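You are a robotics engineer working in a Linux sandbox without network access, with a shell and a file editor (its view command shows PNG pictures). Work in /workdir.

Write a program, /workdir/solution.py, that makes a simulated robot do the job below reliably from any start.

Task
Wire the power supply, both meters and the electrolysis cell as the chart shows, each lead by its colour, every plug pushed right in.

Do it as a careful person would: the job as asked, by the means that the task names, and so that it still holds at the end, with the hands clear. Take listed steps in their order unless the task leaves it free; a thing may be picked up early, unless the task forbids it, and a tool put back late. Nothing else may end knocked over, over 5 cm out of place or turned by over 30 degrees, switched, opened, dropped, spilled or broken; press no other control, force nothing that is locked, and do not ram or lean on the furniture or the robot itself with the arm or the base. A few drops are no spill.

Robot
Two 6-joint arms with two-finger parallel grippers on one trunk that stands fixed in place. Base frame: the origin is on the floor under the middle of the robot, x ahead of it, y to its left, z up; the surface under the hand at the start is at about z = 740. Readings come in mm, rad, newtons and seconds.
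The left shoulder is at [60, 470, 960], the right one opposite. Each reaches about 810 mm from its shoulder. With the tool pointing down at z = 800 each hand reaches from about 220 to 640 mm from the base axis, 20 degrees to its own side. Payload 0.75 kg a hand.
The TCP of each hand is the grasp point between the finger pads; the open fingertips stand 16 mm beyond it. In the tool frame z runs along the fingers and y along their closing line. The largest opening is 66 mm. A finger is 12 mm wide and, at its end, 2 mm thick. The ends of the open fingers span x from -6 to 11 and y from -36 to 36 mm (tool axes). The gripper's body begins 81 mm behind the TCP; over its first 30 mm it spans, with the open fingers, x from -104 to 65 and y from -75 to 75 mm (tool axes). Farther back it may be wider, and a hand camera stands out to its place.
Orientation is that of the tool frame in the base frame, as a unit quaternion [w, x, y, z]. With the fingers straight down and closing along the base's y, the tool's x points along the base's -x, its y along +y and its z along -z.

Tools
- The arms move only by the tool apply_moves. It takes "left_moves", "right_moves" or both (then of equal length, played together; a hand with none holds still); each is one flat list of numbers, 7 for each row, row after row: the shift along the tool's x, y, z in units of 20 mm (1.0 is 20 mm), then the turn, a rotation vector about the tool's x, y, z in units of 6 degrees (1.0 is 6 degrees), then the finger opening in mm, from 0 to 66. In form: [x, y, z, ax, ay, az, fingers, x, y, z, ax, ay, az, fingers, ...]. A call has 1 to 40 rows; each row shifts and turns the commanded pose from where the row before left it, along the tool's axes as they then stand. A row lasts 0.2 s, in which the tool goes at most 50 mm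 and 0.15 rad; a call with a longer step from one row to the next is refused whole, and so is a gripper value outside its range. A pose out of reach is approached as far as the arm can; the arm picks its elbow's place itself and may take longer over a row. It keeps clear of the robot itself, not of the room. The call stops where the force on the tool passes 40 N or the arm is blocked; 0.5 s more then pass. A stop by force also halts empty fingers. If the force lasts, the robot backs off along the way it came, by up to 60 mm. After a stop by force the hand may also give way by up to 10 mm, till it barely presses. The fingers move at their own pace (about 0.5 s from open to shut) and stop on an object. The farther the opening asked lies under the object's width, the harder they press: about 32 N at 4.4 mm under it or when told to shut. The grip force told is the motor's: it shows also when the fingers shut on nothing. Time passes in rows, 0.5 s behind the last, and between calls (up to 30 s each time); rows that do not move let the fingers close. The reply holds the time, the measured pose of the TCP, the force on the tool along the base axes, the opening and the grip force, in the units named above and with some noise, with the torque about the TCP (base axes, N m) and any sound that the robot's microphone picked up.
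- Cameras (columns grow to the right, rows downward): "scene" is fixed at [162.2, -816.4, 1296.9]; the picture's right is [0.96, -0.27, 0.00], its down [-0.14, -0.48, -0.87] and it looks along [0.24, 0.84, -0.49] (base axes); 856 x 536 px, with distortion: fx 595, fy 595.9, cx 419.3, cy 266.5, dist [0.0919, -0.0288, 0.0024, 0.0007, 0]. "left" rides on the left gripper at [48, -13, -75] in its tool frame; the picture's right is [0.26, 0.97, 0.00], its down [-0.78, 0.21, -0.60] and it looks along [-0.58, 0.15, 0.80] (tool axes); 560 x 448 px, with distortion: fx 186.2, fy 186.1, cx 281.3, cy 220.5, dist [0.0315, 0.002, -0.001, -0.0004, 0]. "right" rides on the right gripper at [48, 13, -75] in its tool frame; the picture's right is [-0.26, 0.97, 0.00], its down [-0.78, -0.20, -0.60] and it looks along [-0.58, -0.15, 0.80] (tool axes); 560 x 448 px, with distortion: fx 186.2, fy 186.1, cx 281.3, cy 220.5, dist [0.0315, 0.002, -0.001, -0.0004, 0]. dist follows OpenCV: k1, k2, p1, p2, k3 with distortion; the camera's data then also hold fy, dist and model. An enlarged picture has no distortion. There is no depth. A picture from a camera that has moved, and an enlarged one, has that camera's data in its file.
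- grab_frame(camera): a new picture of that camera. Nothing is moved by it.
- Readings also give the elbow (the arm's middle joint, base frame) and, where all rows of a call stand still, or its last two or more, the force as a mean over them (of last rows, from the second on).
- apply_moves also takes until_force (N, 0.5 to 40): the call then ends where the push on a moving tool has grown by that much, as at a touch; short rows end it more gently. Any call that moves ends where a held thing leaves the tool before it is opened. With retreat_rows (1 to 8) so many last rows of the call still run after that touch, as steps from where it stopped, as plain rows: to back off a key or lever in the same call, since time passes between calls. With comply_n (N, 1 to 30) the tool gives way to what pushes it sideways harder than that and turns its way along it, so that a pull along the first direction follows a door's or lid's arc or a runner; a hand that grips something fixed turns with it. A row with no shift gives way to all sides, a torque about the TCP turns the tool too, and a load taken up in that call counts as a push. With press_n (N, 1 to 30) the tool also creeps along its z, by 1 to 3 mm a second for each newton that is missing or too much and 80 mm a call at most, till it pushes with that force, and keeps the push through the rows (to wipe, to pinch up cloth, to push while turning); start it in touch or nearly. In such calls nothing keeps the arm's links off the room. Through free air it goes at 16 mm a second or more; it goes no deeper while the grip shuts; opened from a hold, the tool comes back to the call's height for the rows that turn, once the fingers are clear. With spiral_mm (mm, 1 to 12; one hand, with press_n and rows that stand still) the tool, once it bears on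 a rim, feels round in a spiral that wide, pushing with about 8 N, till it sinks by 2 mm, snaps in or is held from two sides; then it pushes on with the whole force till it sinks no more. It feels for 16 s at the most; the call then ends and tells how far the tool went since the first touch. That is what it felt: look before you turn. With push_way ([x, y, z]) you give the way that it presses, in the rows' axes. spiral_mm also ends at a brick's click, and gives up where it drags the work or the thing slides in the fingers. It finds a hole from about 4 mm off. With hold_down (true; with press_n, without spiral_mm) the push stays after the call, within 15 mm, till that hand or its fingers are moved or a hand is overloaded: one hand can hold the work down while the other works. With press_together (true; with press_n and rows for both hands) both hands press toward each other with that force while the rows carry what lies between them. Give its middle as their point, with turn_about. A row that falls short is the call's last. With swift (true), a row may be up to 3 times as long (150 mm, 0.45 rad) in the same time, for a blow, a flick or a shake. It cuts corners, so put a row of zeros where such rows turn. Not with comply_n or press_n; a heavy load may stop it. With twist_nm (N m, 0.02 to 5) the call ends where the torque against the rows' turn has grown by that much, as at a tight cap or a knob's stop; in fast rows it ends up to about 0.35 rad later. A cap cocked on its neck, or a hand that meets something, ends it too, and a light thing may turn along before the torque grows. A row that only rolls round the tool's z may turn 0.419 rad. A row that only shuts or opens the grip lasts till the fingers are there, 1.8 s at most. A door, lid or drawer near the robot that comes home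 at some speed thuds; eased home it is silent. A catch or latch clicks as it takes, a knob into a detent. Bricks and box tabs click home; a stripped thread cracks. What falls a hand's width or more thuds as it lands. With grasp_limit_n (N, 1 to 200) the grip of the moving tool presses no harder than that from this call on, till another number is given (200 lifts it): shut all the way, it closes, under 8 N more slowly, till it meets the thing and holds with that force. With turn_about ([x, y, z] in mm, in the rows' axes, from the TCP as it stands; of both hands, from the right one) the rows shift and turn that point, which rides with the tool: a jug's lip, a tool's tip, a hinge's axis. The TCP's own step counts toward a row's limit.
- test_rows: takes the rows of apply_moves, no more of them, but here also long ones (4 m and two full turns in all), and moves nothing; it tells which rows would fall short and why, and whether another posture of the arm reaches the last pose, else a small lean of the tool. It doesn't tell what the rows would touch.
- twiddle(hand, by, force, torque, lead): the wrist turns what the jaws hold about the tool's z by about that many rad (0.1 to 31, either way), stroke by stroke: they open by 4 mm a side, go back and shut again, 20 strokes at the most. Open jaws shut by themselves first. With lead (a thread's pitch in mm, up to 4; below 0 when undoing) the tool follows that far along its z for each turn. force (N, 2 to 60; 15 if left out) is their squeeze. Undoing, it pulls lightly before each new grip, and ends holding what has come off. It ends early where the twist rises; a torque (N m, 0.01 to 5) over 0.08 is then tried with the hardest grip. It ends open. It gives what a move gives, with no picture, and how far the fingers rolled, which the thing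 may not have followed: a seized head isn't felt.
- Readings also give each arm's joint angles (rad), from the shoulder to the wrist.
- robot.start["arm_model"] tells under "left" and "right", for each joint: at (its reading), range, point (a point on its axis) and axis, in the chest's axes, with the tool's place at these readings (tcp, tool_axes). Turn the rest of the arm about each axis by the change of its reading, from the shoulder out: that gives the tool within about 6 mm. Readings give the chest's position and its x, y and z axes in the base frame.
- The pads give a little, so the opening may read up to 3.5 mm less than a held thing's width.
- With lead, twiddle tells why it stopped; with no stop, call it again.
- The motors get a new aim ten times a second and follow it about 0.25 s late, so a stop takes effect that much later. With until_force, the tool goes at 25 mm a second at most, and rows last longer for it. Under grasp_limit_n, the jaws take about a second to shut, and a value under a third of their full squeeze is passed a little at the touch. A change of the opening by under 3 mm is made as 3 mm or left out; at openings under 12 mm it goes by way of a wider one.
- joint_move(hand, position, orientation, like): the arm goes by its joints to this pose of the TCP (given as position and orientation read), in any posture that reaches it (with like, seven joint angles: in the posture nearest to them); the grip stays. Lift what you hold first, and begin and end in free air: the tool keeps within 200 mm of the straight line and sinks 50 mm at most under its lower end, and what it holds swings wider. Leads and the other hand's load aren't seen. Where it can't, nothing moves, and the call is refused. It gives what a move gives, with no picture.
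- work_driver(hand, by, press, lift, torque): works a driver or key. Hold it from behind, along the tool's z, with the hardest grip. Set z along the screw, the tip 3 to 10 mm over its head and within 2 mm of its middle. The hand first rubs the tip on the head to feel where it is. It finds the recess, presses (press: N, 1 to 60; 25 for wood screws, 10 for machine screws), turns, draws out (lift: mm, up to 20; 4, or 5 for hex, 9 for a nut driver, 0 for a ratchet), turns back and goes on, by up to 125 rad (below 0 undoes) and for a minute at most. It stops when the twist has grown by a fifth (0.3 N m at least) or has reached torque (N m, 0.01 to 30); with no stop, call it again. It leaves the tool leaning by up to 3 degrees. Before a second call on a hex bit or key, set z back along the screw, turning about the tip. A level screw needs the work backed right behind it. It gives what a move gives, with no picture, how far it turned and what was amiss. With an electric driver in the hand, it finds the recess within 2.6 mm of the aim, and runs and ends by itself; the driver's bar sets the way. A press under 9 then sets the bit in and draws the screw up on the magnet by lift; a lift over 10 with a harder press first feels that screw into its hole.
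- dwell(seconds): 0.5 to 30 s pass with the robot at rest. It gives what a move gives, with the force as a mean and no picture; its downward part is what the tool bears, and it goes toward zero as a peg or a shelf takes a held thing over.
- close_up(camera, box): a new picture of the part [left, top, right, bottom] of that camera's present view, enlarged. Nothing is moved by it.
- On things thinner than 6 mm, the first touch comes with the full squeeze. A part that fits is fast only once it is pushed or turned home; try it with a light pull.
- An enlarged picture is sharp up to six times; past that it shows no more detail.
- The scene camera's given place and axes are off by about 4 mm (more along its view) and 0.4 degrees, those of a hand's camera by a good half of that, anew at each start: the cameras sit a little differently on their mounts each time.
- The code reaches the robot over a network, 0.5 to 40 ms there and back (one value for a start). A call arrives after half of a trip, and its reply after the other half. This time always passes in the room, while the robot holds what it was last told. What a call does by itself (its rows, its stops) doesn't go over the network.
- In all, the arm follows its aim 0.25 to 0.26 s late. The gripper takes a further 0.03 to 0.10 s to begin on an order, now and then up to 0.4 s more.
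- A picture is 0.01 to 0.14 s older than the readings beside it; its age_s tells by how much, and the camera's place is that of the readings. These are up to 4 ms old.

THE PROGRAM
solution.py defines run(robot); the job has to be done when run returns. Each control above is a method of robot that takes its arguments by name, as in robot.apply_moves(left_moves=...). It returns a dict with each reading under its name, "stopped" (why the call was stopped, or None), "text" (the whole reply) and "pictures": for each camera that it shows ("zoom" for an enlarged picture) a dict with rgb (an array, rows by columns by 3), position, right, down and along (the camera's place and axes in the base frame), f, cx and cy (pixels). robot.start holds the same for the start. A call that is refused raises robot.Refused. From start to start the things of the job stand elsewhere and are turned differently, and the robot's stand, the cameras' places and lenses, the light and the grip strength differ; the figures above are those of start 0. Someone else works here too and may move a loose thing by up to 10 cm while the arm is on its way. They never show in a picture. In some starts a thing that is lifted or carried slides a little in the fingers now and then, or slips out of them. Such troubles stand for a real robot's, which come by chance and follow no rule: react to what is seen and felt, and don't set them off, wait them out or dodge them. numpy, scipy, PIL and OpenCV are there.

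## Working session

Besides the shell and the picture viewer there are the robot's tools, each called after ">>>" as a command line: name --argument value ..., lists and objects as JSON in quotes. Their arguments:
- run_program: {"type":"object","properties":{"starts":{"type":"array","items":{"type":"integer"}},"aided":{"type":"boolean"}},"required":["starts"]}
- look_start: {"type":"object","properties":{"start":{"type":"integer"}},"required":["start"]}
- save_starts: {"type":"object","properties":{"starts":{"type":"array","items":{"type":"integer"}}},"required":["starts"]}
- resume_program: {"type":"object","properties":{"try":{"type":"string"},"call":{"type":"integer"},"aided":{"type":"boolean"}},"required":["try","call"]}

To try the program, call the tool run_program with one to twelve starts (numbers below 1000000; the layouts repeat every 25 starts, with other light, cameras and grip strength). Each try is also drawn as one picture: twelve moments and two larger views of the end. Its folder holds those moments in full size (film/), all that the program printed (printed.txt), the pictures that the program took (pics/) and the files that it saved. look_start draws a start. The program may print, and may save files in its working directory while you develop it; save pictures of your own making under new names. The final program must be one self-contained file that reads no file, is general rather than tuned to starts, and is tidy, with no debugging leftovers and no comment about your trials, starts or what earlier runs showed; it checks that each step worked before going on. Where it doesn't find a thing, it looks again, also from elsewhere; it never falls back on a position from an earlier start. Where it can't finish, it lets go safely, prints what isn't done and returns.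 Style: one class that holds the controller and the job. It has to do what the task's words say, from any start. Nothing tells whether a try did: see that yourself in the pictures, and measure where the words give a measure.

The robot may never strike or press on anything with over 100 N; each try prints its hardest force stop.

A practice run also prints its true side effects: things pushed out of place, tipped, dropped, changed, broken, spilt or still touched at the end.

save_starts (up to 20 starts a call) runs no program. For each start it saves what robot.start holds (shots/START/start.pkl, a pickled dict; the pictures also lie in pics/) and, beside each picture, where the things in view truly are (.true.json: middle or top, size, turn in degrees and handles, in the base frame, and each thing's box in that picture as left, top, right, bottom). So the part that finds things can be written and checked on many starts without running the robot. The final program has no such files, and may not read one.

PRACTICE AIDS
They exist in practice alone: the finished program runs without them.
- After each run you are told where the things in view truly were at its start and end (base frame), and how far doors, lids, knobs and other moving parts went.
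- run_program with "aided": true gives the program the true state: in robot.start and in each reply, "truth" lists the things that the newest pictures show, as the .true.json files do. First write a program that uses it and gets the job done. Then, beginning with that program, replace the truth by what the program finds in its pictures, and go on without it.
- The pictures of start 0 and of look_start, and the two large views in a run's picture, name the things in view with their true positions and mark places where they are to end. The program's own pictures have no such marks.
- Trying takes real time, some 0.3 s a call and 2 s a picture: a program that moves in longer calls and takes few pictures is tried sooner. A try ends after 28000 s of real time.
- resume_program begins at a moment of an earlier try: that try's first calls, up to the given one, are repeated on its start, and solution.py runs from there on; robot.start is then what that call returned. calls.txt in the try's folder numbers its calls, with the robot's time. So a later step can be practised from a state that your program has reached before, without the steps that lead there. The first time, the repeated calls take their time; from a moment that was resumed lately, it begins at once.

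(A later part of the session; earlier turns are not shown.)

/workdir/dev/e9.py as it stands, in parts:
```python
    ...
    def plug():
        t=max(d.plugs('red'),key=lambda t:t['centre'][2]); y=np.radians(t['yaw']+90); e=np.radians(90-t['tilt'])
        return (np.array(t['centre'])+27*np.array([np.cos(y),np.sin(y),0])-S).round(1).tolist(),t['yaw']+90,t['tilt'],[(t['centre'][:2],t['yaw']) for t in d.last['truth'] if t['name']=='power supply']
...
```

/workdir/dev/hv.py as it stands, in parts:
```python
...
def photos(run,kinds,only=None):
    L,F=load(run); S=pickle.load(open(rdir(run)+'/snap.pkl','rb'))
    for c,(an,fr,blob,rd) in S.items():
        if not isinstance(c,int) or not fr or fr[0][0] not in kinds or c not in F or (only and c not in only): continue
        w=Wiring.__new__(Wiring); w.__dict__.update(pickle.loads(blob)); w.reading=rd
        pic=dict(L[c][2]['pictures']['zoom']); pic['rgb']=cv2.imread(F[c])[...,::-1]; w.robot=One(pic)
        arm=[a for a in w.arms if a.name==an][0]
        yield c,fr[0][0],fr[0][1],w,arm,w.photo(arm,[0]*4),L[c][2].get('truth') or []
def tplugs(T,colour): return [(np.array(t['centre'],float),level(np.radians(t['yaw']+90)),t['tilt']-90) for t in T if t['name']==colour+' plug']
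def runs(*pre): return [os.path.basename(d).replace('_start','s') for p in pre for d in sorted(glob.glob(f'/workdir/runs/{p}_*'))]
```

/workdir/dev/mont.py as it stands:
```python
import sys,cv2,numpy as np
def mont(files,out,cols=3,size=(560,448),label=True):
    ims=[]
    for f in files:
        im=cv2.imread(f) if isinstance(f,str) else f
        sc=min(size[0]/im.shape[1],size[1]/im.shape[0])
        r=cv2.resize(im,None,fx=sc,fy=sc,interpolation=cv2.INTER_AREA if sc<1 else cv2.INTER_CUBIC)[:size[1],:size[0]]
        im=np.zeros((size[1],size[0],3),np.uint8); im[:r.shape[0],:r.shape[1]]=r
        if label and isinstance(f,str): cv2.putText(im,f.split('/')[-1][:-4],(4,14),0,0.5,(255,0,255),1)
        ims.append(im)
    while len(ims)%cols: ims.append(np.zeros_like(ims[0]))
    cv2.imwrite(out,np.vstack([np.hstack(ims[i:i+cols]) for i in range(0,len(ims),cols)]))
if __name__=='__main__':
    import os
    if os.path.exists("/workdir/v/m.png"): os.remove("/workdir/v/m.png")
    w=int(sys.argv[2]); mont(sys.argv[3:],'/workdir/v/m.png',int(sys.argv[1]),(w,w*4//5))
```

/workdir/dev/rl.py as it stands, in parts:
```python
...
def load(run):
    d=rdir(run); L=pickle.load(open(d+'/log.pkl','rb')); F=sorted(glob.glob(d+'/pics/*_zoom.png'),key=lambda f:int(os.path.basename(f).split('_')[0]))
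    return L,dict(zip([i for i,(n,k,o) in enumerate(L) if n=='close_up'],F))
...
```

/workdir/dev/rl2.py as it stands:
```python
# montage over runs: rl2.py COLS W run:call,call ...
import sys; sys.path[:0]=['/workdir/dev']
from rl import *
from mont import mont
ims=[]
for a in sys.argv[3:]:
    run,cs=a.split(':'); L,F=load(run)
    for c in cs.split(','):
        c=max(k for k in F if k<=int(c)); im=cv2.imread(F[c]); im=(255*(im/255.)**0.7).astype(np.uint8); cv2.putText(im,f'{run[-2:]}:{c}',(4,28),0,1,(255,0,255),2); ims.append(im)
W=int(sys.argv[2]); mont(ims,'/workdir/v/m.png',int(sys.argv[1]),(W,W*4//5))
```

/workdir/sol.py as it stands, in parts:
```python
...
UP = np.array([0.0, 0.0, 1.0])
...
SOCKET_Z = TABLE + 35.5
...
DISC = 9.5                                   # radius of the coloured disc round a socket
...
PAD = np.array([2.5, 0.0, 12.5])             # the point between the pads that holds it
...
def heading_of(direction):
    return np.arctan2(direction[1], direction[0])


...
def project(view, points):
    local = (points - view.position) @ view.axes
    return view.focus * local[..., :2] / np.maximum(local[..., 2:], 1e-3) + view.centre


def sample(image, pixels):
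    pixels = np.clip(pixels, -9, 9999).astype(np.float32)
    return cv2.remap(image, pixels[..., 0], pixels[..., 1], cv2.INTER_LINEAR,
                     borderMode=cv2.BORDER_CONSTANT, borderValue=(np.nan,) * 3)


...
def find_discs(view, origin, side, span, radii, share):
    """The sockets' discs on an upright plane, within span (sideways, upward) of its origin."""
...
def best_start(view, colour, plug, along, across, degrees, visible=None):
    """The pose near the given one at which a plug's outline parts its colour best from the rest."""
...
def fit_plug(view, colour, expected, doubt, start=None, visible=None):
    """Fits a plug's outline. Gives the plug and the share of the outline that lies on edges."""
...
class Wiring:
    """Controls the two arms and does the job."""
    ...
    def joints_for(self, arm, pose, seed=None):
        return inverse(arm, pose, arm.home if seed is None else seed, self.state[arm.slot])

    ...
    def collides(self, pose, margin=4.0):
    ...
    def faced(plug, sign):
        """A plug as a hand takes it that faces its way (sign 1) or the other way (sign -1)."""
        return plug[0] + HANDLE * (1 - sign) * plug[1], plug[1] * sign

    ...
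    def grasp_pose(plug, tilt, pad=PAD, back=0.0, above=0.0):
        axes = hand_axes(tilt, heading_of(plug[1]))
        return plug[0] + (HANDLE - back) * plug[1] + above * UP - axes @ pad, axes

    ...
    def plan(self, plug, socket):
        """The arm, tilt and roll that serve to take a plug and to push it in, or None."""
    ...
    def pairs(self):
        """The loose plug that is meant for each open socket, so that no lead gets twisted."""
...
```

View /workdir/v/m.png

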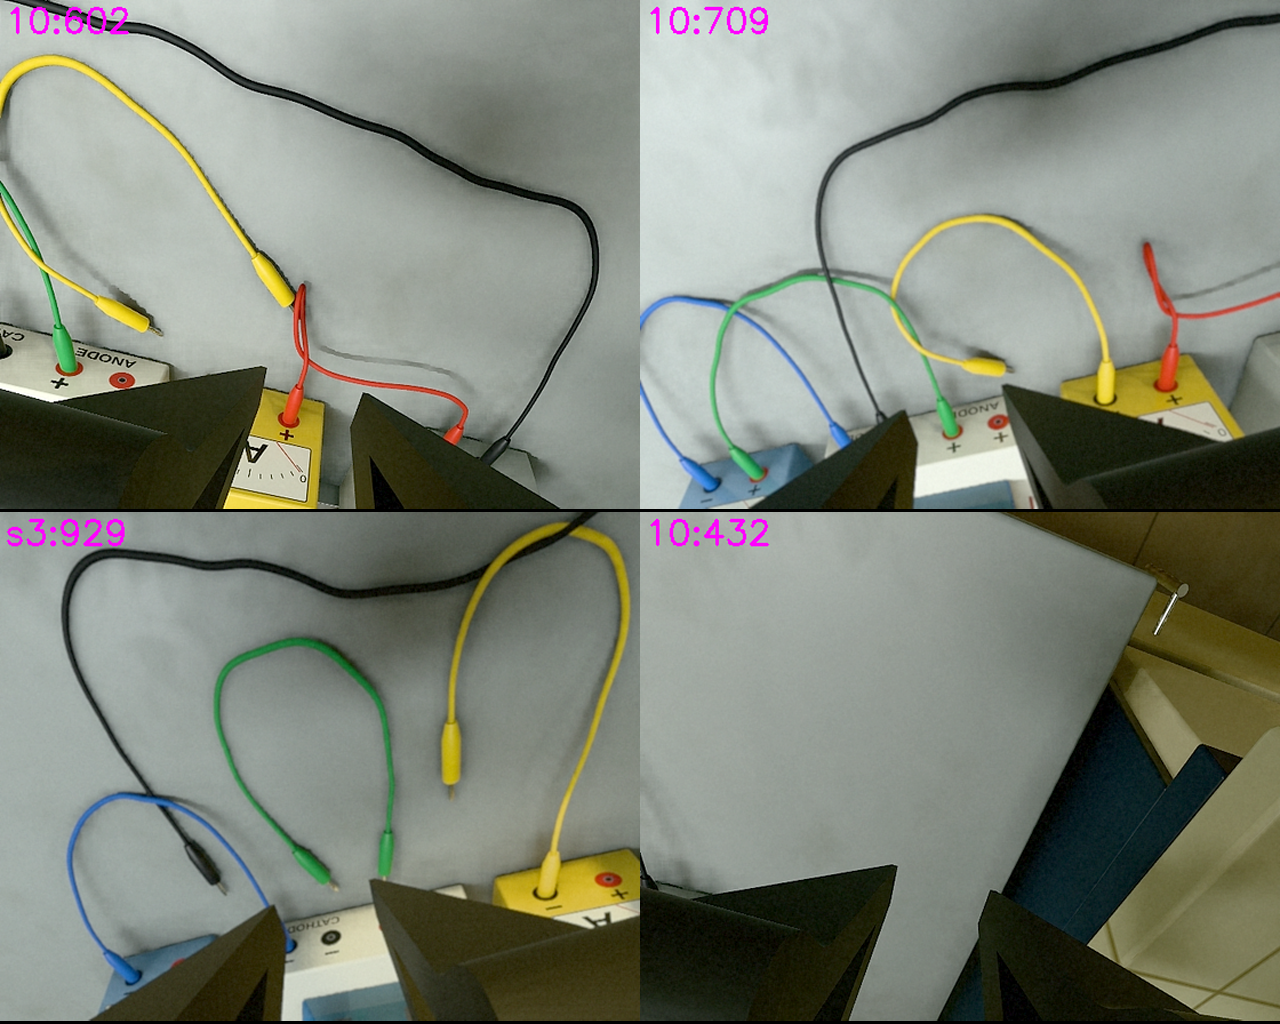

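```bash
cd /workdir && cat dev/rl.py | head -40; cat > dev/t24.py <<'E'
import sys,pickle,glob; sys.path.insert(0,'/workdir'); from sol import *
np.set_printoptions(precision=2,suppress=True,linewidth=200)
def state(run,key):
    sn=pickle.load(open(f'/workdir/runs/{run}/snap.pkl','rb'))[key]
    w=Wiring.__new__(Wiring); w.__dict__.update(pickle.loads(sn[2])); w.reading=sn[3]; return w
def why(w,arm,pose):
    j=w.joints_for(arm,pose)
    if j is None: return 'ik'
    r=''
    if w.collides(pose): r+='C'
    room=np.minimum(j-arm.limits[:,0],arm.limits[:,1]-j)
    if room.min()<0.06: r+='L%d'%room.argmin()
    if j[2]<0.33: r+='E'
    if j[4]<0.14: r+='W'
    if abs(j[3])>1.8: r+='R'
    return r or '-'
if __name__=='__main__':
  for run,n in (('021_start10',709),('021_start3',929)):
    w=state(run,('w',n)); print({k:w.state[s] for k,s in w.slots.items()})
    for so,p in w.pairs().items():
        print(so,p[0],np.degrees(heading_of(p[1])),'plan',w.plan(p,so) is not None)
        for arm in w.arms:
          for sign in (1,-1):
            print('  ',arm.name,sign,' | '.join(f"{t}:"+','.join(why(w,arm,w.grasp_pose(w.faced(p,sign),t,PAD,b,a)) for b,a in ((0,0),(12,38),(28,10))) for t in (38,25,12,0,-15)))
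E
python3 dev/t24.py
```

```text
import sys,pickle,glob,os; sys.path[:0]=['/workdir','/workdir/dev']
import numpy as np, cv2, sol
from sol import *
np.set_printoptions(precision=1, suppress=True, linewidth=220)
def rdir(run):
    a,*b=run.split('s'); return sorted(glob.glob(f'/workdir/runs/{a}_start'+(b[0] if b else '*')))[0]
def load(run):
    d=rdir(run); L=pickle.load(open(d+'/log.pkl','rb')); F=sorted(glob.glob(d+'/pics/*_zoom.png'),key=lambda f:int(os.path.basename(f).split('_')[0]))
    return L,dict(zip([i for i,(n,k,o) in enumerate(L) if n=='close_up'],F))
class Fake:
    def __init__(s,L):
        s.start=L[0][2]
        for p in s.start['pictures'].values(): p['rgb']=np.zeros((448,560,3),np.uint8)
def joints(run):
    L,_=load(run); w=Wiring(Fake(L)); out={}
    for i,(n,k,o) in enumerate(L):
        if n!='apply_moves': continue
        w.reading=o
        for a in w.arms:
            if a.name+'_moves' in k:
                p,R=a.command; path=[]
                q=inverse(a,w.read_pose(a.name),np.array(o[a.name+'_joint angles'])[JOINTS])
                for r in np.array(k[a.name+'_moves']).reshape(-1,7): p=p+R@r[:3]*20; R=R@rotation(np.radians(r[3:6]*6)); path.append((p,R))
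                a.command=w.read_pose(a.name) if o['stopped'] else (p,R)
                out[i]=Record(arm=a,q=q,dq=q-a.joints,e=inverse(a,a.command,q)-q,path=path,o=o,J=forward(a,q)[2]); a.joints=q
    return out
if __name__=='__main__':
    from mont import mont
    if os.path.exists('/workdir/v/m.png'): os.remove('/workdir/v/m.png')
    L,F=load(sys.argv[1]); W=int(sys.argv[3]); ims=[]
    for c in sys.argv[4:]:
        im=cv2.imread(F[int(c)]); cv2.putText(im,c,(4,24),0,0.8,(255,0,255),2); ims.append(im)
    mont(ims,'/workdir/v/m.png',int(sys.argv[2]),(W,W*4//5))
{'supply': array([541.27, 263.06,   0.03]), 'ammeter': array([537.24,  78.55,   0.  ]), 'cell': array([ 540.06, -103.71,   -0.02]), 'voltmeter': array([ 537.69, -286.83,   -0.02])}
('cell', 0) [504.04 -36.03 745.96] 64.69789228695909 plan False
   left 1 38:ik,ik,ik | 25:ik,ik,ik | 12:ik,ik,ik | 0:ik,ik,ik | -15:ik,ik,ik
   left -1 38:ik,ik,ik | 25:ik,ik,ik | 12:ik,ik,ik | 0:ik,ik,ik | -15:ik,ik,ik
   right 1 38:C,-,- | 25:C,-,- | 12:C,C,- | 0:ik,CL1,C | -15:ik,ik,ik
   right -1 38:ik,ik,ik | 25:ik,ik,ik | 12:ik,ik,ik | 0:CL1E,ik,ik | -15:C,C,C
{'supply': array([458.27, 307.93,   0.11]), 'ammeter': array([481.94, 134.54,  -0.01]), 'cell': array([482.91, -45.52,  -0.01]), 'voltmeter': array([ 479.69, -241.78,    0.06])}
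('supply', 0) [385.64 251.17 745.96] 10.111142342016446 plan True
   left 1 38:-,-,- | 25:-,-,- | 12:-,-,- | 0:C,-,C | -15:C,C,C
   left -1 38:C,C,C | 25:C,C,C | 12:C,C,C | 0:-,-,C | -15:-,-,-
   right 1 38:ik,ik,ik | 25:ik,ik,ik | 12:ik,ik,ik | 0:ik,ik,ik | -15:ik,ik,ik
   right -1 38:ik,ik,ik | 25:ik,ik,ik | 12:ik,ik,ik | 0:ik,ik,ik | -15:ik,ik,ik
('cell', 2) [ 411.85 -160.51  745.87] 7.357136931144189 plan True
   left 1 38:ik,ik,ik | 25:ik,ik,ik | 12:ik,ik,ik | 0:ik,ik,ik | -15:ik,ik,ik
   left -1 38:ik,ik,ik | 25:ik,ik,ik | 12:ik,ik,ik | 0:ik,ik,ik | -15:ik,ik,ik
   right 1 38:-,-,- | 25:-,-,- | 12:-,-,- | 0:C,C,- | -15:C,C,C
   right -1 38:CL5,CL5,CL5 | 25:CL5,CL5,CL5 | 12:CL5,L5,CL5 | 0:L5,L5,L5 | -15:L5,L5,L5
('cell', 1) [442.9 -15.8 745.9] -12.446321594188362 plan True
   left 1 38:-,-,- | 25:C,-,- | 12:C,-,C | 0:ik,CL1,C | -15:ik,ik,ik
   left -1 38:ik,ik,ik | 25:ik,ik,ik | 12:ik,ik,ik | 0:ik,ik,ik | -15:L5,L5,L5
   right 1 38:-,-,- | 25:C,-,- | 12:C,-,C | 0:C,C,C | -15:ik,ik,CL1
   right -1 38:ik,ik,ik | 25:ik,ik,ik | 12:ik,ik,ik | 0:-,C,CL1 | -15:-,-,-
('voltmeter', 0) [436.13 -72.21 745.92] 24.952423755702924 plan True
   left 1 38:ik,ik,ik | 25:ik,ik,ik | 12:ik,ik,ik | 0:ik,ik,ik | -15:ik,ik,ik
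   left -1 38:ik,ik,ik | 25:ik,ik,ik | 12:ik,ik,ik | 0:ik,ik,ik | -15:ik,ik,ik
   right 1 38:-,-,- | 25:-,-,- | 12:C,-,- | 0:C,C,C | -15:C,C,C
   right -1 38:ik,ik,ik | 25:ik,ik,ik | 12:CL5,CL5,CL5 | 0:L5,L5,CL5 | -15:L5,L5,L5
('cell', 0) [375.93  38.42 745.88] 0.1571053090366317 plan True
   left 1 38:-,-,- | 25:-,-,- | 12:-,-,- | 0:-,-,- | -15:C,C,-
   left -1 38:ik,ik,ik | 25:-,-,CL1 | 12:-,-,- | 0:-,-,- | -15:-,-,-
   right 1 38:-,-,- | 25:-,-,- | 12:-,-,- | 0:L1,-,- | -15:ik,ik,ik
   right -1 38:ik,ik,ik | 25:ik,ik,ik | 12:ik,ik,ik | 0:L5,L5,L5E | -15:L5,L5,L5
('supply', 1) [393.71 366.64 745.92] 1.6090404745284645 plan True
   left 1 38:R,R,R | 25:-,-,- | 12:-,-,- | 0:C,-,C | -15:C,C,C
   left -1 38:C,C,C | 25:C,C,C | 12:C,C,C | 0:C,-,C | -15:-,-,C
   right 1 38:ik,ik,ik | 25:ik,ik,ik | 12:ik,ik,ik | 0:ik,ik,ik | -15:ik,ik,ik
   right -1 38:ik,ik,ik | 25:ik,ik,ik | 12:ik,ik,ik | 0:ik,ik,ik | -15:ik,ik,ik
('ammeter', 0) [395.18 265.19 745.98] 0.954747663730789 plan True
   left 1 38:-,-,- | 25:-,-,- | 12:-,-,- | 0:C,-,C | -15:C,C,C
   left -1 38:C,C,C | 25:C,C,C | 12:C,C,C | 0:-,-,C | -15:-,-,-
   right 1 38:ik,ik,ik | 25:ik,ik,ik | 12:ik,ik,ik | 0:ik,ik,ik | -15:ik,ik,ik
   right -1 38:ik,ik,ik | 25:ik,ik,ik | 12:ik,ik,ik | 0:ik,ik,ik | -15:ik,ik,ik
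```

```bash
cd /workdir && cat dev/hv.py; head -12 runs/021_start7/log.txt | cut -c1-170; python3 dev/rl2.py 3 430 021s7:3,4,5,8,9,10
```

```text
# replay of logged photos: for call,kind,args,w,arm,view,truth in photos(run,kinds)
import sys; sys.path[:0]=['/workdir/dev']
from rl import *
class One:
    def __init__(s,pic): s.pic=pic
    def close_up(s,**k): return {'pictures':{'zoom':s.pic}}
def photos(run,kinds,only=None):
    L,F=load(run); S=pickle.load(open(rdir(run)+'/snap.pkl','rb'))
    for c,(an,fr,blob,rd) in S.items():
        if not isinstance(c,int) or not fr or fr[0][0] not in kinds or c not in F or (only and c not in only): continue
        w=Wiring.__new__(Wiring); w.__dict__.update(pickle.loads(blob)); w.reading=rd
        pic=dict(L[c][2]['pictures']['zoom']); pic['rgb']=cv2.imread(F[c])[...,::-1]; w.robot=One(pic)
        arm=[a for a in w.arms if a.name==an][0]
        yield c,fr[0][0],fr[0][1],w,arm,w.photo(arm,[0]*4),L[c][2].get('truth') or []
def tplugs(T,colour): return [(np.array(t['centre'],float),level(np.radians(t['yaw']+90)),t['tilt']-90) for t in T if t['name']==colour+' plug']
def runs(*pre): return [os.path.basename(d).replace('_start','s') for p in pre for d in sorted(glob.glob(f'/workdir/runs/{p}_*'))]
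[5 6s] survey_from left sup 538.4,227.8,-2.3 amm 0.0,0.0,0.0 cel 0.0,0.0,0.0 vol 0.0,0.0,0.0 t[-0.   0.   3.7] w[ 1.8 -4.8 -2.4]
[9 10s] survey_from left sup 541.8,234.6,2.7 amm 0.0,0.0,0.0 cel 0.0,0.0,0.0 vol 0.0,0.0,0.0 t[-0.3  0.3  4.3] w[ 1.1 -4.2  1. ]
[13 15s] survey_from left sup 542.1,229.4,1.7 amm 0.0,0.0,0.0 cel 551.1,-140.6,1.0 vol 0.0,0.0,0.0 t[-0.  -0.2  5.5] w[ 0.4 -5.7  0.4]
[18 23s] survey_from right sup 540.7,225.9,1.5 amm 0.0,0.0,0.0 cel 548.1,-143.9,0.9 vol 537.4,-344.5,-3.1 t[ 1.5  2.3 -1.4] w[ 1.7  0.7 -2.3]
[22 28s] survey_from right sup 540.7,227.3,1.3 amm 0.0,0.0,0.0 cel 546.6,-141.9,0.8 vol 536.2,-341.3,-2.6 t[ 1.6 -0.6 -0.8] w[ 1.8  1.2 -1.5]
[26 32s] survey_from right sup 540.6,225.2,1.1 amm 0.0,0.0,0.0 cel 545.6,-143.2,0.6 vol 534.5,-342.5,-2.8 t[1.7 0.6 0.2] w[ 1.7  2.1 -0.9]
[31 40s] survey_from left sup 541.4,224.8,1.0 amm 0.0,0.0,0.0 cel 545.9,-143.7,0.5 vol 534.4,-343.0,-2.9 t[-2.7 -0.2  6.1] w[ 0.5 -4.  -1.3]
[35 45s] survey_from left sup 541.9,224.2,0.9 amm 0.0,0.0,0.0 cel 545.8,-144.2,0.4 vol 534.0,-343.5,-3.0 t[-2.8  0.3  6.4] w[ 0.8 -3.5 -1.6]
[39 49s] survey_from left sup 542.0,223.8,0.8 amm 0.0,0.0,0.0 cel 545.6,-144.5,0.4 vol 533.5,-343.7,-3.1 t[-2.5  0.2  6.5] w[ 0.1 -4.5 -1.1]
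[43 54s] survey_from left sup 542.4,223.0,0.6 amm 0.0,0.0,0.0 cel 545.4,-145.2,0.3 vol 532.9,-344.4,-3.2 t[-2.3  1.1  6.6] w[ 1.4 -2.9 -2. ]
[48 62s] survey_from right sup 542.2,223.4,0.6 amm 0.0,0.0,0.0 cel 545.0,-144.4,0.2 vol 532.3,-343.2,-3.0 t[ 1.5 -1.6  0.3] w[ 1.7  1.9 -1.8]
[53 70s] survey_from left sup 542.7,223.6,0.6 amm 0.0,0.0,0.0 cel 545.4,-144.3,0.2 vol 532.7,-343.0,-3.0 t[-3.5  0.9  6.8] w[-0.4 -4.3 -1.8]
```

View /workdir/v/m.png

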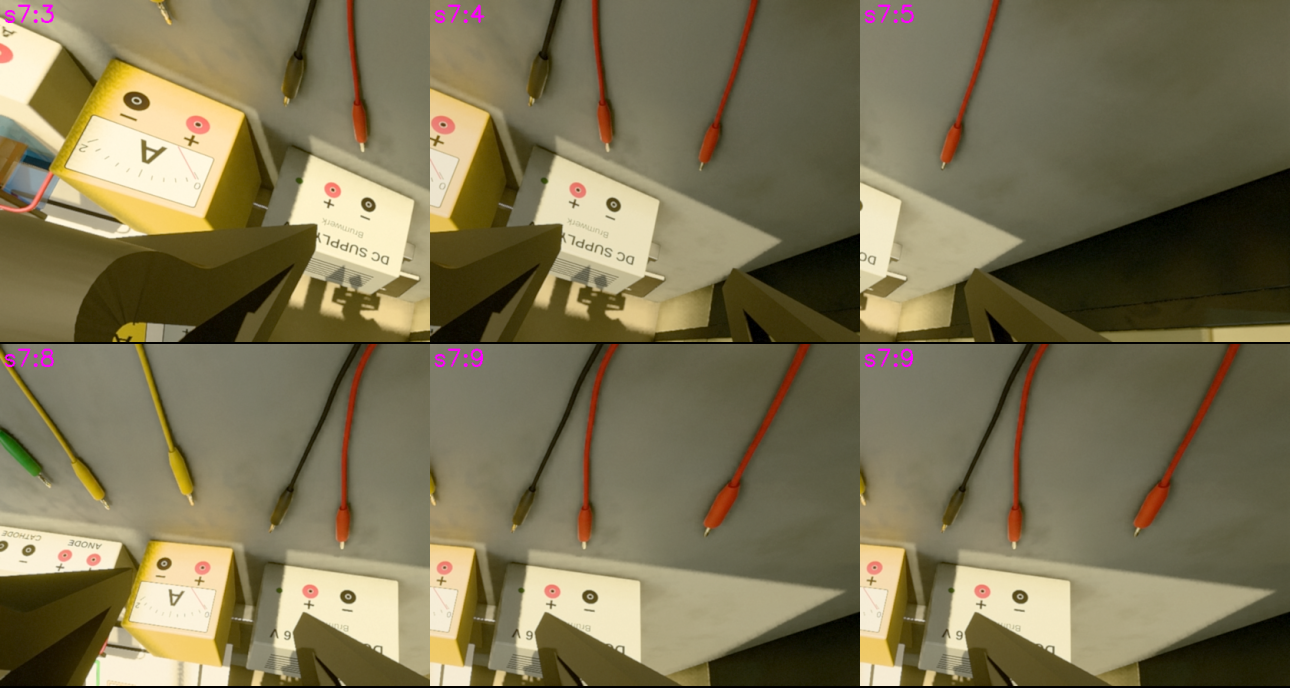

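```bash
cd /workdir && cp sol.py dev/sol_021.py && cat > dev/t25.py <<'E'
from hv import *
import sol
R={}
f0=sol.fit_disc
for run in runs(*sys.argv[1].split(',')):
    V=[]
    for c,k,a,w,arm,view,T in photos(run,['survey_from']):
        if c>26 or c%2: continue
        for d in find_discs(view,np.array([a['depth'],a['y'],SOCKET_Z]),np.array([0,1.,0]),(380,60),(7.5,8.4,9.5,10.7,12),0.7):
            ang=np.arange(24)*np.pi/12; r=DISC*np.linalg.norm(d.centre-view.position)/np.linalg.norm(d.place-view.position)
            P=d.centre+0.8*r*(np.outer(np.cos(ang),[0,1,0])+np.outer(np.sin(ang),UP))
            i=np.nanmedian(sample(view.log,project(view,P)[None])[0],0); V.append(i[0]-i[1])
    V=np.sort(V); print(run,len(V),'black',V[V<.4][[0,-1]].round(2).tolist(),'red',V[V>=.4][[0,-1]].round(2).tolist())
E
cd dev && python3 t25.py 020,021
```

```text
020s10 42 black [-0.44999998807907104, 0.0] red [1.0099999904632568, 1.4199999570846558]
020s11 43 black [-0.1599999964237213, 0.25] red [0.9900000095367432, 1.5299999713897705]
020s17 40 black [-0.4000000059604645, 0.03999999910593033] red [1.1200000047683716, 1.4600000381469727]
020s19 41 black [-0.15000000596046448, 0.3799999952316284] red [1.159999966621399, 1.5399999618530273]
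020s20 45 black [-0.1899999976158142, 0.1899999976158142] red [1.0099999904632568, 1.4700000286102295]
020s23 44 black [-0.3100000023841858, 0.10000000149011612] red [1.0, 1.3600000143051147]
021s10 44 black [-0.4399999976158142, 0.03999999910593033] red [1.0099999904632568, 1.4299999475479126]
021s11 39 black [-0.15000000596046448, 0.23999999463558197] red [1.0199999809265137, 1.5399999618530273]
021s19 44 black [-0.1599999964237213, 0.3700000047683716] red [1.159999966621399, 1.5199999809265137]
021s23 47 black [-0.41999998688697815, 0.12999999523162842] red [0.800000011920929, 1.340000033378601]
021s3 39 black [-0.46000000834465027, 0.25] red [0.9800000190734863, 1.5]
021s7 45 black [-0.20999999344348907, 0.33000001311302185] red [0.6100000143051147, 1.1699999570846558]
```

>>> save_starts --starts '[100,101,102,103,104,105,106,107,108,109,110,111,112,113,114,115,116,117,118,119]'

```text
shots/100: start.pkl, pics/000_scene.true.json, pics/000_right.true.json, pics/000_left.true.json
shots/101: start.pkl, pics/000_scene.true.json, pics/000_right.true.json, pics/000_left.true.json
shots/102: start.pkl, pics/000_scene.true.json, pics/000_right.true.json, pics/000_left.true.json
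shots/103: start.pkl, pics/000_scene.true.json, pics/000_right.true.json, pics/000_left.true.json
shots/104: start.pkl, pics/000_scene.true.json, pics/000_right.true.json, pics/000_left.true.json
shots/105: start.pkl, pics/000_scene.true.json, pics/000_right.true.json, pics/000_left.true.json
shots/106: start.pkl, pics/000_scene.true.json, pics/000_right.true.json, pics/000_left.true.json
shots/107: start.pkl, pics/000_scene.true.json, pics/000_right.true.json, pics/000_left.true.json
shots/108: start.pkl, pics/000_scene.true.json, pics/000_right.true.json, pics/000_left.true.json
shots/109: start.pkl, pics/000_scene.true.json, pics/000_right.true.json, pics/000_left.true.json
shots/110: start.pkl, pics/000_scene.true.json, pics/000_right.true.json, pics/000_left.true.json
shots/111: start.pkl, pics/000_scene.true.json, pics/000_right.true.json, pics/000_left.true.json
shots/112: start.pkl, pics/000_scene.true.json, pics/000_right.true.json, pics/000_left.true.json
shots/113: start.pkl, pics/000_scene.true.json, pics/000_right.true.json, pics/000_left.true.json
shots/114: start.pkl, pics/000_scene.true.json, pics/000_right.true.json, pics/000_left.true.json
shots/115: start.pkl, pics/000_scene.true.json, pics/000_right.true.json, pics/000_left.true.json
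shots/116: start.pkl, pics/000_scene.true.json, pics/000_right.true.json, pics/000_left.true.json
shots/117: start.pkl, pics/000_scene.true.json, pics/000_right.true.json, pics/000_left.true.json
shots/118: start.pkl, pics/000_scene.true.json, pics/000_right.true.json, pics/000_left.true.json
shots/119: start.pkl, pics/000_scene.true.json, pics/000_right.true.json, pics/000_left.true.json
```

>>> save_starts --starts '[120,121,122,123,124,125,126,127,128,129,130,131,132,133,134,135,136,137,138,139]'

```text
shots/120: start.pkl, pics/000_scene.true.json, pics/000_right.true.json, pics/000_left.true.json
shots/121: start.pkl, pics/000_scene.true.json, pics/000_right.true.json, pics/000_left.true.json
shots/122: start.pkl, pics/000_scene.true.json, pics/000_right.true.json, pics/000_left.true.json
shots/123: start.pkl, pics/000_scene.true.json, pics/000_right.true.json, pics/000_left.true.json
shots/124: start.pkl, pics/000_scene.true.json, pics/000_right.true.json, pics/000_left.true.json
shots/125: start.pkl, pics/000_scene.true.json, pics/000_right.true.json, pics/000_left.true.json
shots/126: start.pkl, pics/000_scene.true.json, pics/000_right.true.json, pics/000_left.true.json
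shots/127: start.pkl, pics/000_scene.true.json, pics/000_right.true.json, pics/000_left.true.json
shots/128: start.pkl, pics/000_scene.true.json, pics/000_right.true.json, pics/000_left.true.json
shots/129: start.pkl, pics/000_scene.true.json, pics/000_right.true.json, pics/000_left.true.json
shots/130: start.pkl, pics/000_scene.true.json, pics/000_right.true.json, pics/000_left.true.json
shots/131: start.pkl, pics/000_scene.true.json, pics/000_right.true.json, pics/000_left.true.json
shots/132: start.pkl, pics/000_scene.true.json, pics/000_right.true.json, pics/000_left.true.json
shots/133: start.pkl, pics/000_scene.true.json, pics/000_right.true.json, pics/000_left.true.json
shots/134: start.pkl, pics/000_scene.true.json, pics/000_right.true.json, pics/000_left.true.json
shots/135: start.pkl, pics/000_scene.true.json, pics/000_right.true.json, pics/000_left.true.json
shots/136: start.pkl, pics/000_scene.true.json, pics/000_right.true.json, pics/000_left.true.json
shots/137: start.pkl, pics/000_scene.true.json, pics/000_right.true.json, pics/000_left.true.json
shots/138: start.pkl, pics/000_scene.true.json, pics/000_right.true.json, pics/000_left.true.json
shots/139: start.pkl, pics/000_scene.true.json, pics/000_right.true.json, pics/000_left.true.json
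```

```bash
cd /workdir && python3 - <<'E'
import cv2,numpy as np
ims=[]
for n in list(range(25))+list(range(100,140)):
    im=cv2.imread(f'shots/{n}/pics/000_right.png')[20:260,60:500]; im=cv2.resize(im,(165,90),interpolation=cv2.INTER_AREA)
    cv2.putText(im,str(n),(2,14),0,0.5,(255,0,255),2); ims.append(im)
while len(ims)%8: ims.append(ims[0]*0)
cv2.imwrite('v/m.png',np.vstack([np.hstack(ims[i:i+8]) for i in range(0,len(ims),8)]))
E
```

```text
(no output)
```

View /workdir/v/m.png

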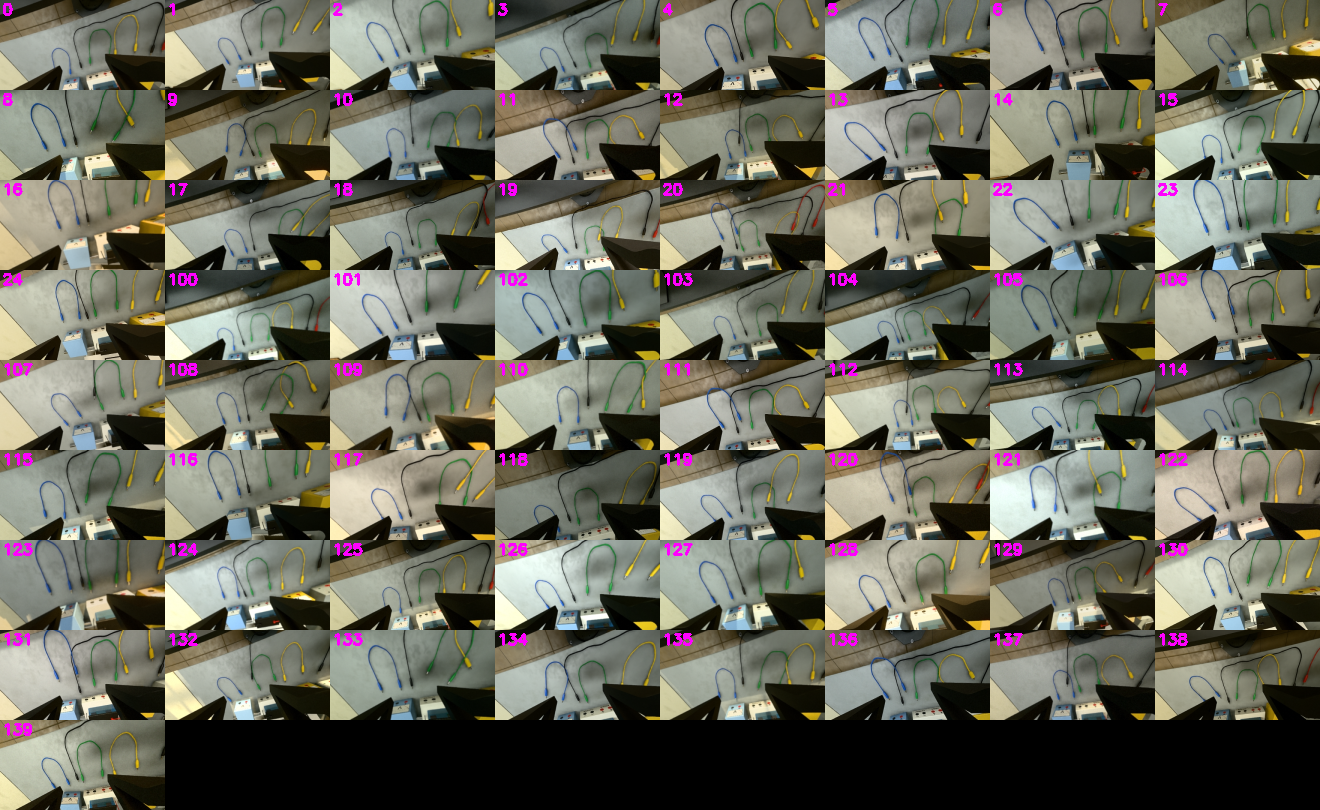

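```bash
cd /workdir && cat > dev/t26.py <<'E'
from hv import *
from multiprocessing import Pool
def job(run):
    out=[]
    for c,k,a,w,arm,view,T in photos(run,['sight_held']):
        colour=a['colour']; plug=a['plug']; tp=tplugs(T,colour)
        if not tp: continue
        t=min(tp,key=lambda t:np.linalg.norm(t[0]-plug[0]))
        near=np.sign(arm.camera.position[1])
        vis=lambda p:(p[:,0]<-17)|((p[:,0]>3)&(p[:,1]*near<2))
        start=best_start(view,colour,plug,np.arange(-8,8.1,1),np.arange(-3,3.1,.75),[0])[1]
        r=[]
        for d in (0.03,0.2):
            p,s=fit_plug(view,colour,plug,np.array([3,2,2,.015,d]),start,vis); r+=[np.degrees(np.arcsin(p[1][2])),s]
        out.append((run,c,colour,np.degrees(np.arcsin(plug[1][2])),t[2],*r))
    return out
O=sum(Pool(2).map(job,runs('020','021')),[])
A=np.array([o[3:] for o in O]); flat=np.abs(A[:,1]-A[:,0])<2
print(len(A),'flat err tight',(A[flat,2]-A[flat,1]).mean().round(2),(A[flat,2]-A[flat,1]).std().round(2),'free',(A[flat,4]-A[flat,1]).mean().round(2),(A[flat,4]-A[flat,1]).std().round(2), 'max',np.abs(A[flat,4]-A[flat,0]).max().round(1))
for o in O:
    if abs(o[4]-o[3])>3.5 or abs(o[7]-o[3])>4.5: print(o[0],o[1],o[2],'prior %.1f true %d tight %.1f (%.2f) free %.1f (%.2f)'%o[3:])
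E
cd dev && python3 t26.py
```

```text
290 flat err tight -0.2 0.66 free -0.28 1.58 max 8.6
020s17 135 yellow prior 0.5 true 0 tight -2.2 (0.35) free -6.0 (0.25)
020s17 641 green prior 0.2 true 5 tight 2.6 (0.78) free 6.0 (0.85)
020s19 410 yellow prior 0.3 true 32 tight 2.0 (0.29) free 16.0 (0.38)
020s19 727 yellow prior 0.1 true 11 tight 2.6 (0.74) free 11.8 (0.83)
020s19 759 yellow prior 0.3 true 5 tight 2.6 (0.84) free 5.1 (0.88)
020s20 605 red prior -0.1 true 0 tight -0.5 (0.68) free -7.1 (0.56)
021s10 510 blue prior 0.4 true 0 tight -0.9 (0.71) free -7.0 (0.57)
021s23 257 yellow prior 0.0 true 0 tight 0.0 (0.75) free 5.0 (0.68)
021s23 560 black prior 0.3 true 4 tight 1.7 (0.83) free 3.7 (0.79)
021s23 579 black prior 0.1 true 7 tight 1.8 (0.74) free 4.6 (0.82)
021s23 581 black prior 0.1 true 5 tight 0.4 (0.71) free 1.1 (0.77)
021s23 596 black prior 0.0 true 6 tight 1.2 (0.65) free 3.1 (0.81)
021s23 680 black prior 0.2 true 5 tight 2.1 (0.80) free 4.4 (0.83)
021s23 696 black prior 0.2 true 5 tight 1.3 (0.73) free 3.2 (0.82)
021s23 711 black prior 0.2 true 6 tight 1.2 (0.74) free 2.9 (0.79)
021s23 725 black prior 0.3 true 7 tight 1.5 (0.67) free 4.4 (0.82)
021s23 764 black prior 0.3 true 1 tight 0.3 (0.66) free -5.7 (0.68)
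021s23 1024 blue prior 0.7 true 6 tight 0.3 (0.47) free -0.8 (0.41)
021s23 1049 blue prior 0.3 true 1 tight -1.2 (0.60) free -6.6 (0.48)
021s23 1071 blue prior 0.3 true 5 tight 2.0 (0.88) free 5.1 (0.90)
021s23 1073 blue prior 0.3 true 4 tight 0.9 (0.88) free 2.0 (0.93)
021s23 1087 blue prior 0.1 true 4 tight 1.0 (0.90) free 2.4 (0.93)
021s23 1103 blue prior 0.1 true 7 tight 1.5 (0.80) free 5.1 (0.90)
021s23 1141 blue prior 0.4 true 0 tight -0.1 (0.66) free -8.2 (0.45)
021s23 1227 blue prior 0.3 true 1 tight -0.4 (0.60) free -6.2 (0.59)
021s3 171 blue prior -0.1 true 4 tight 1.6 (0.88) free 3.5 (0.88)
021s3 420 yellow prior -0.2 true 4 tight 1.2 (0.71) free 2.9 (0.80)
021s3 448 yellow prior -0.3 true 5 tight 1.2 (0.73) free 3.3 (0.78)
021s3 450 yellow prior -0.1 true 4 tight 0.2 (0.71) free 0.6 (0.68)
021s3 486 yellow prior 0.0 true -4 tight -1.6 (0.88) free -3.0 (0.88)
```

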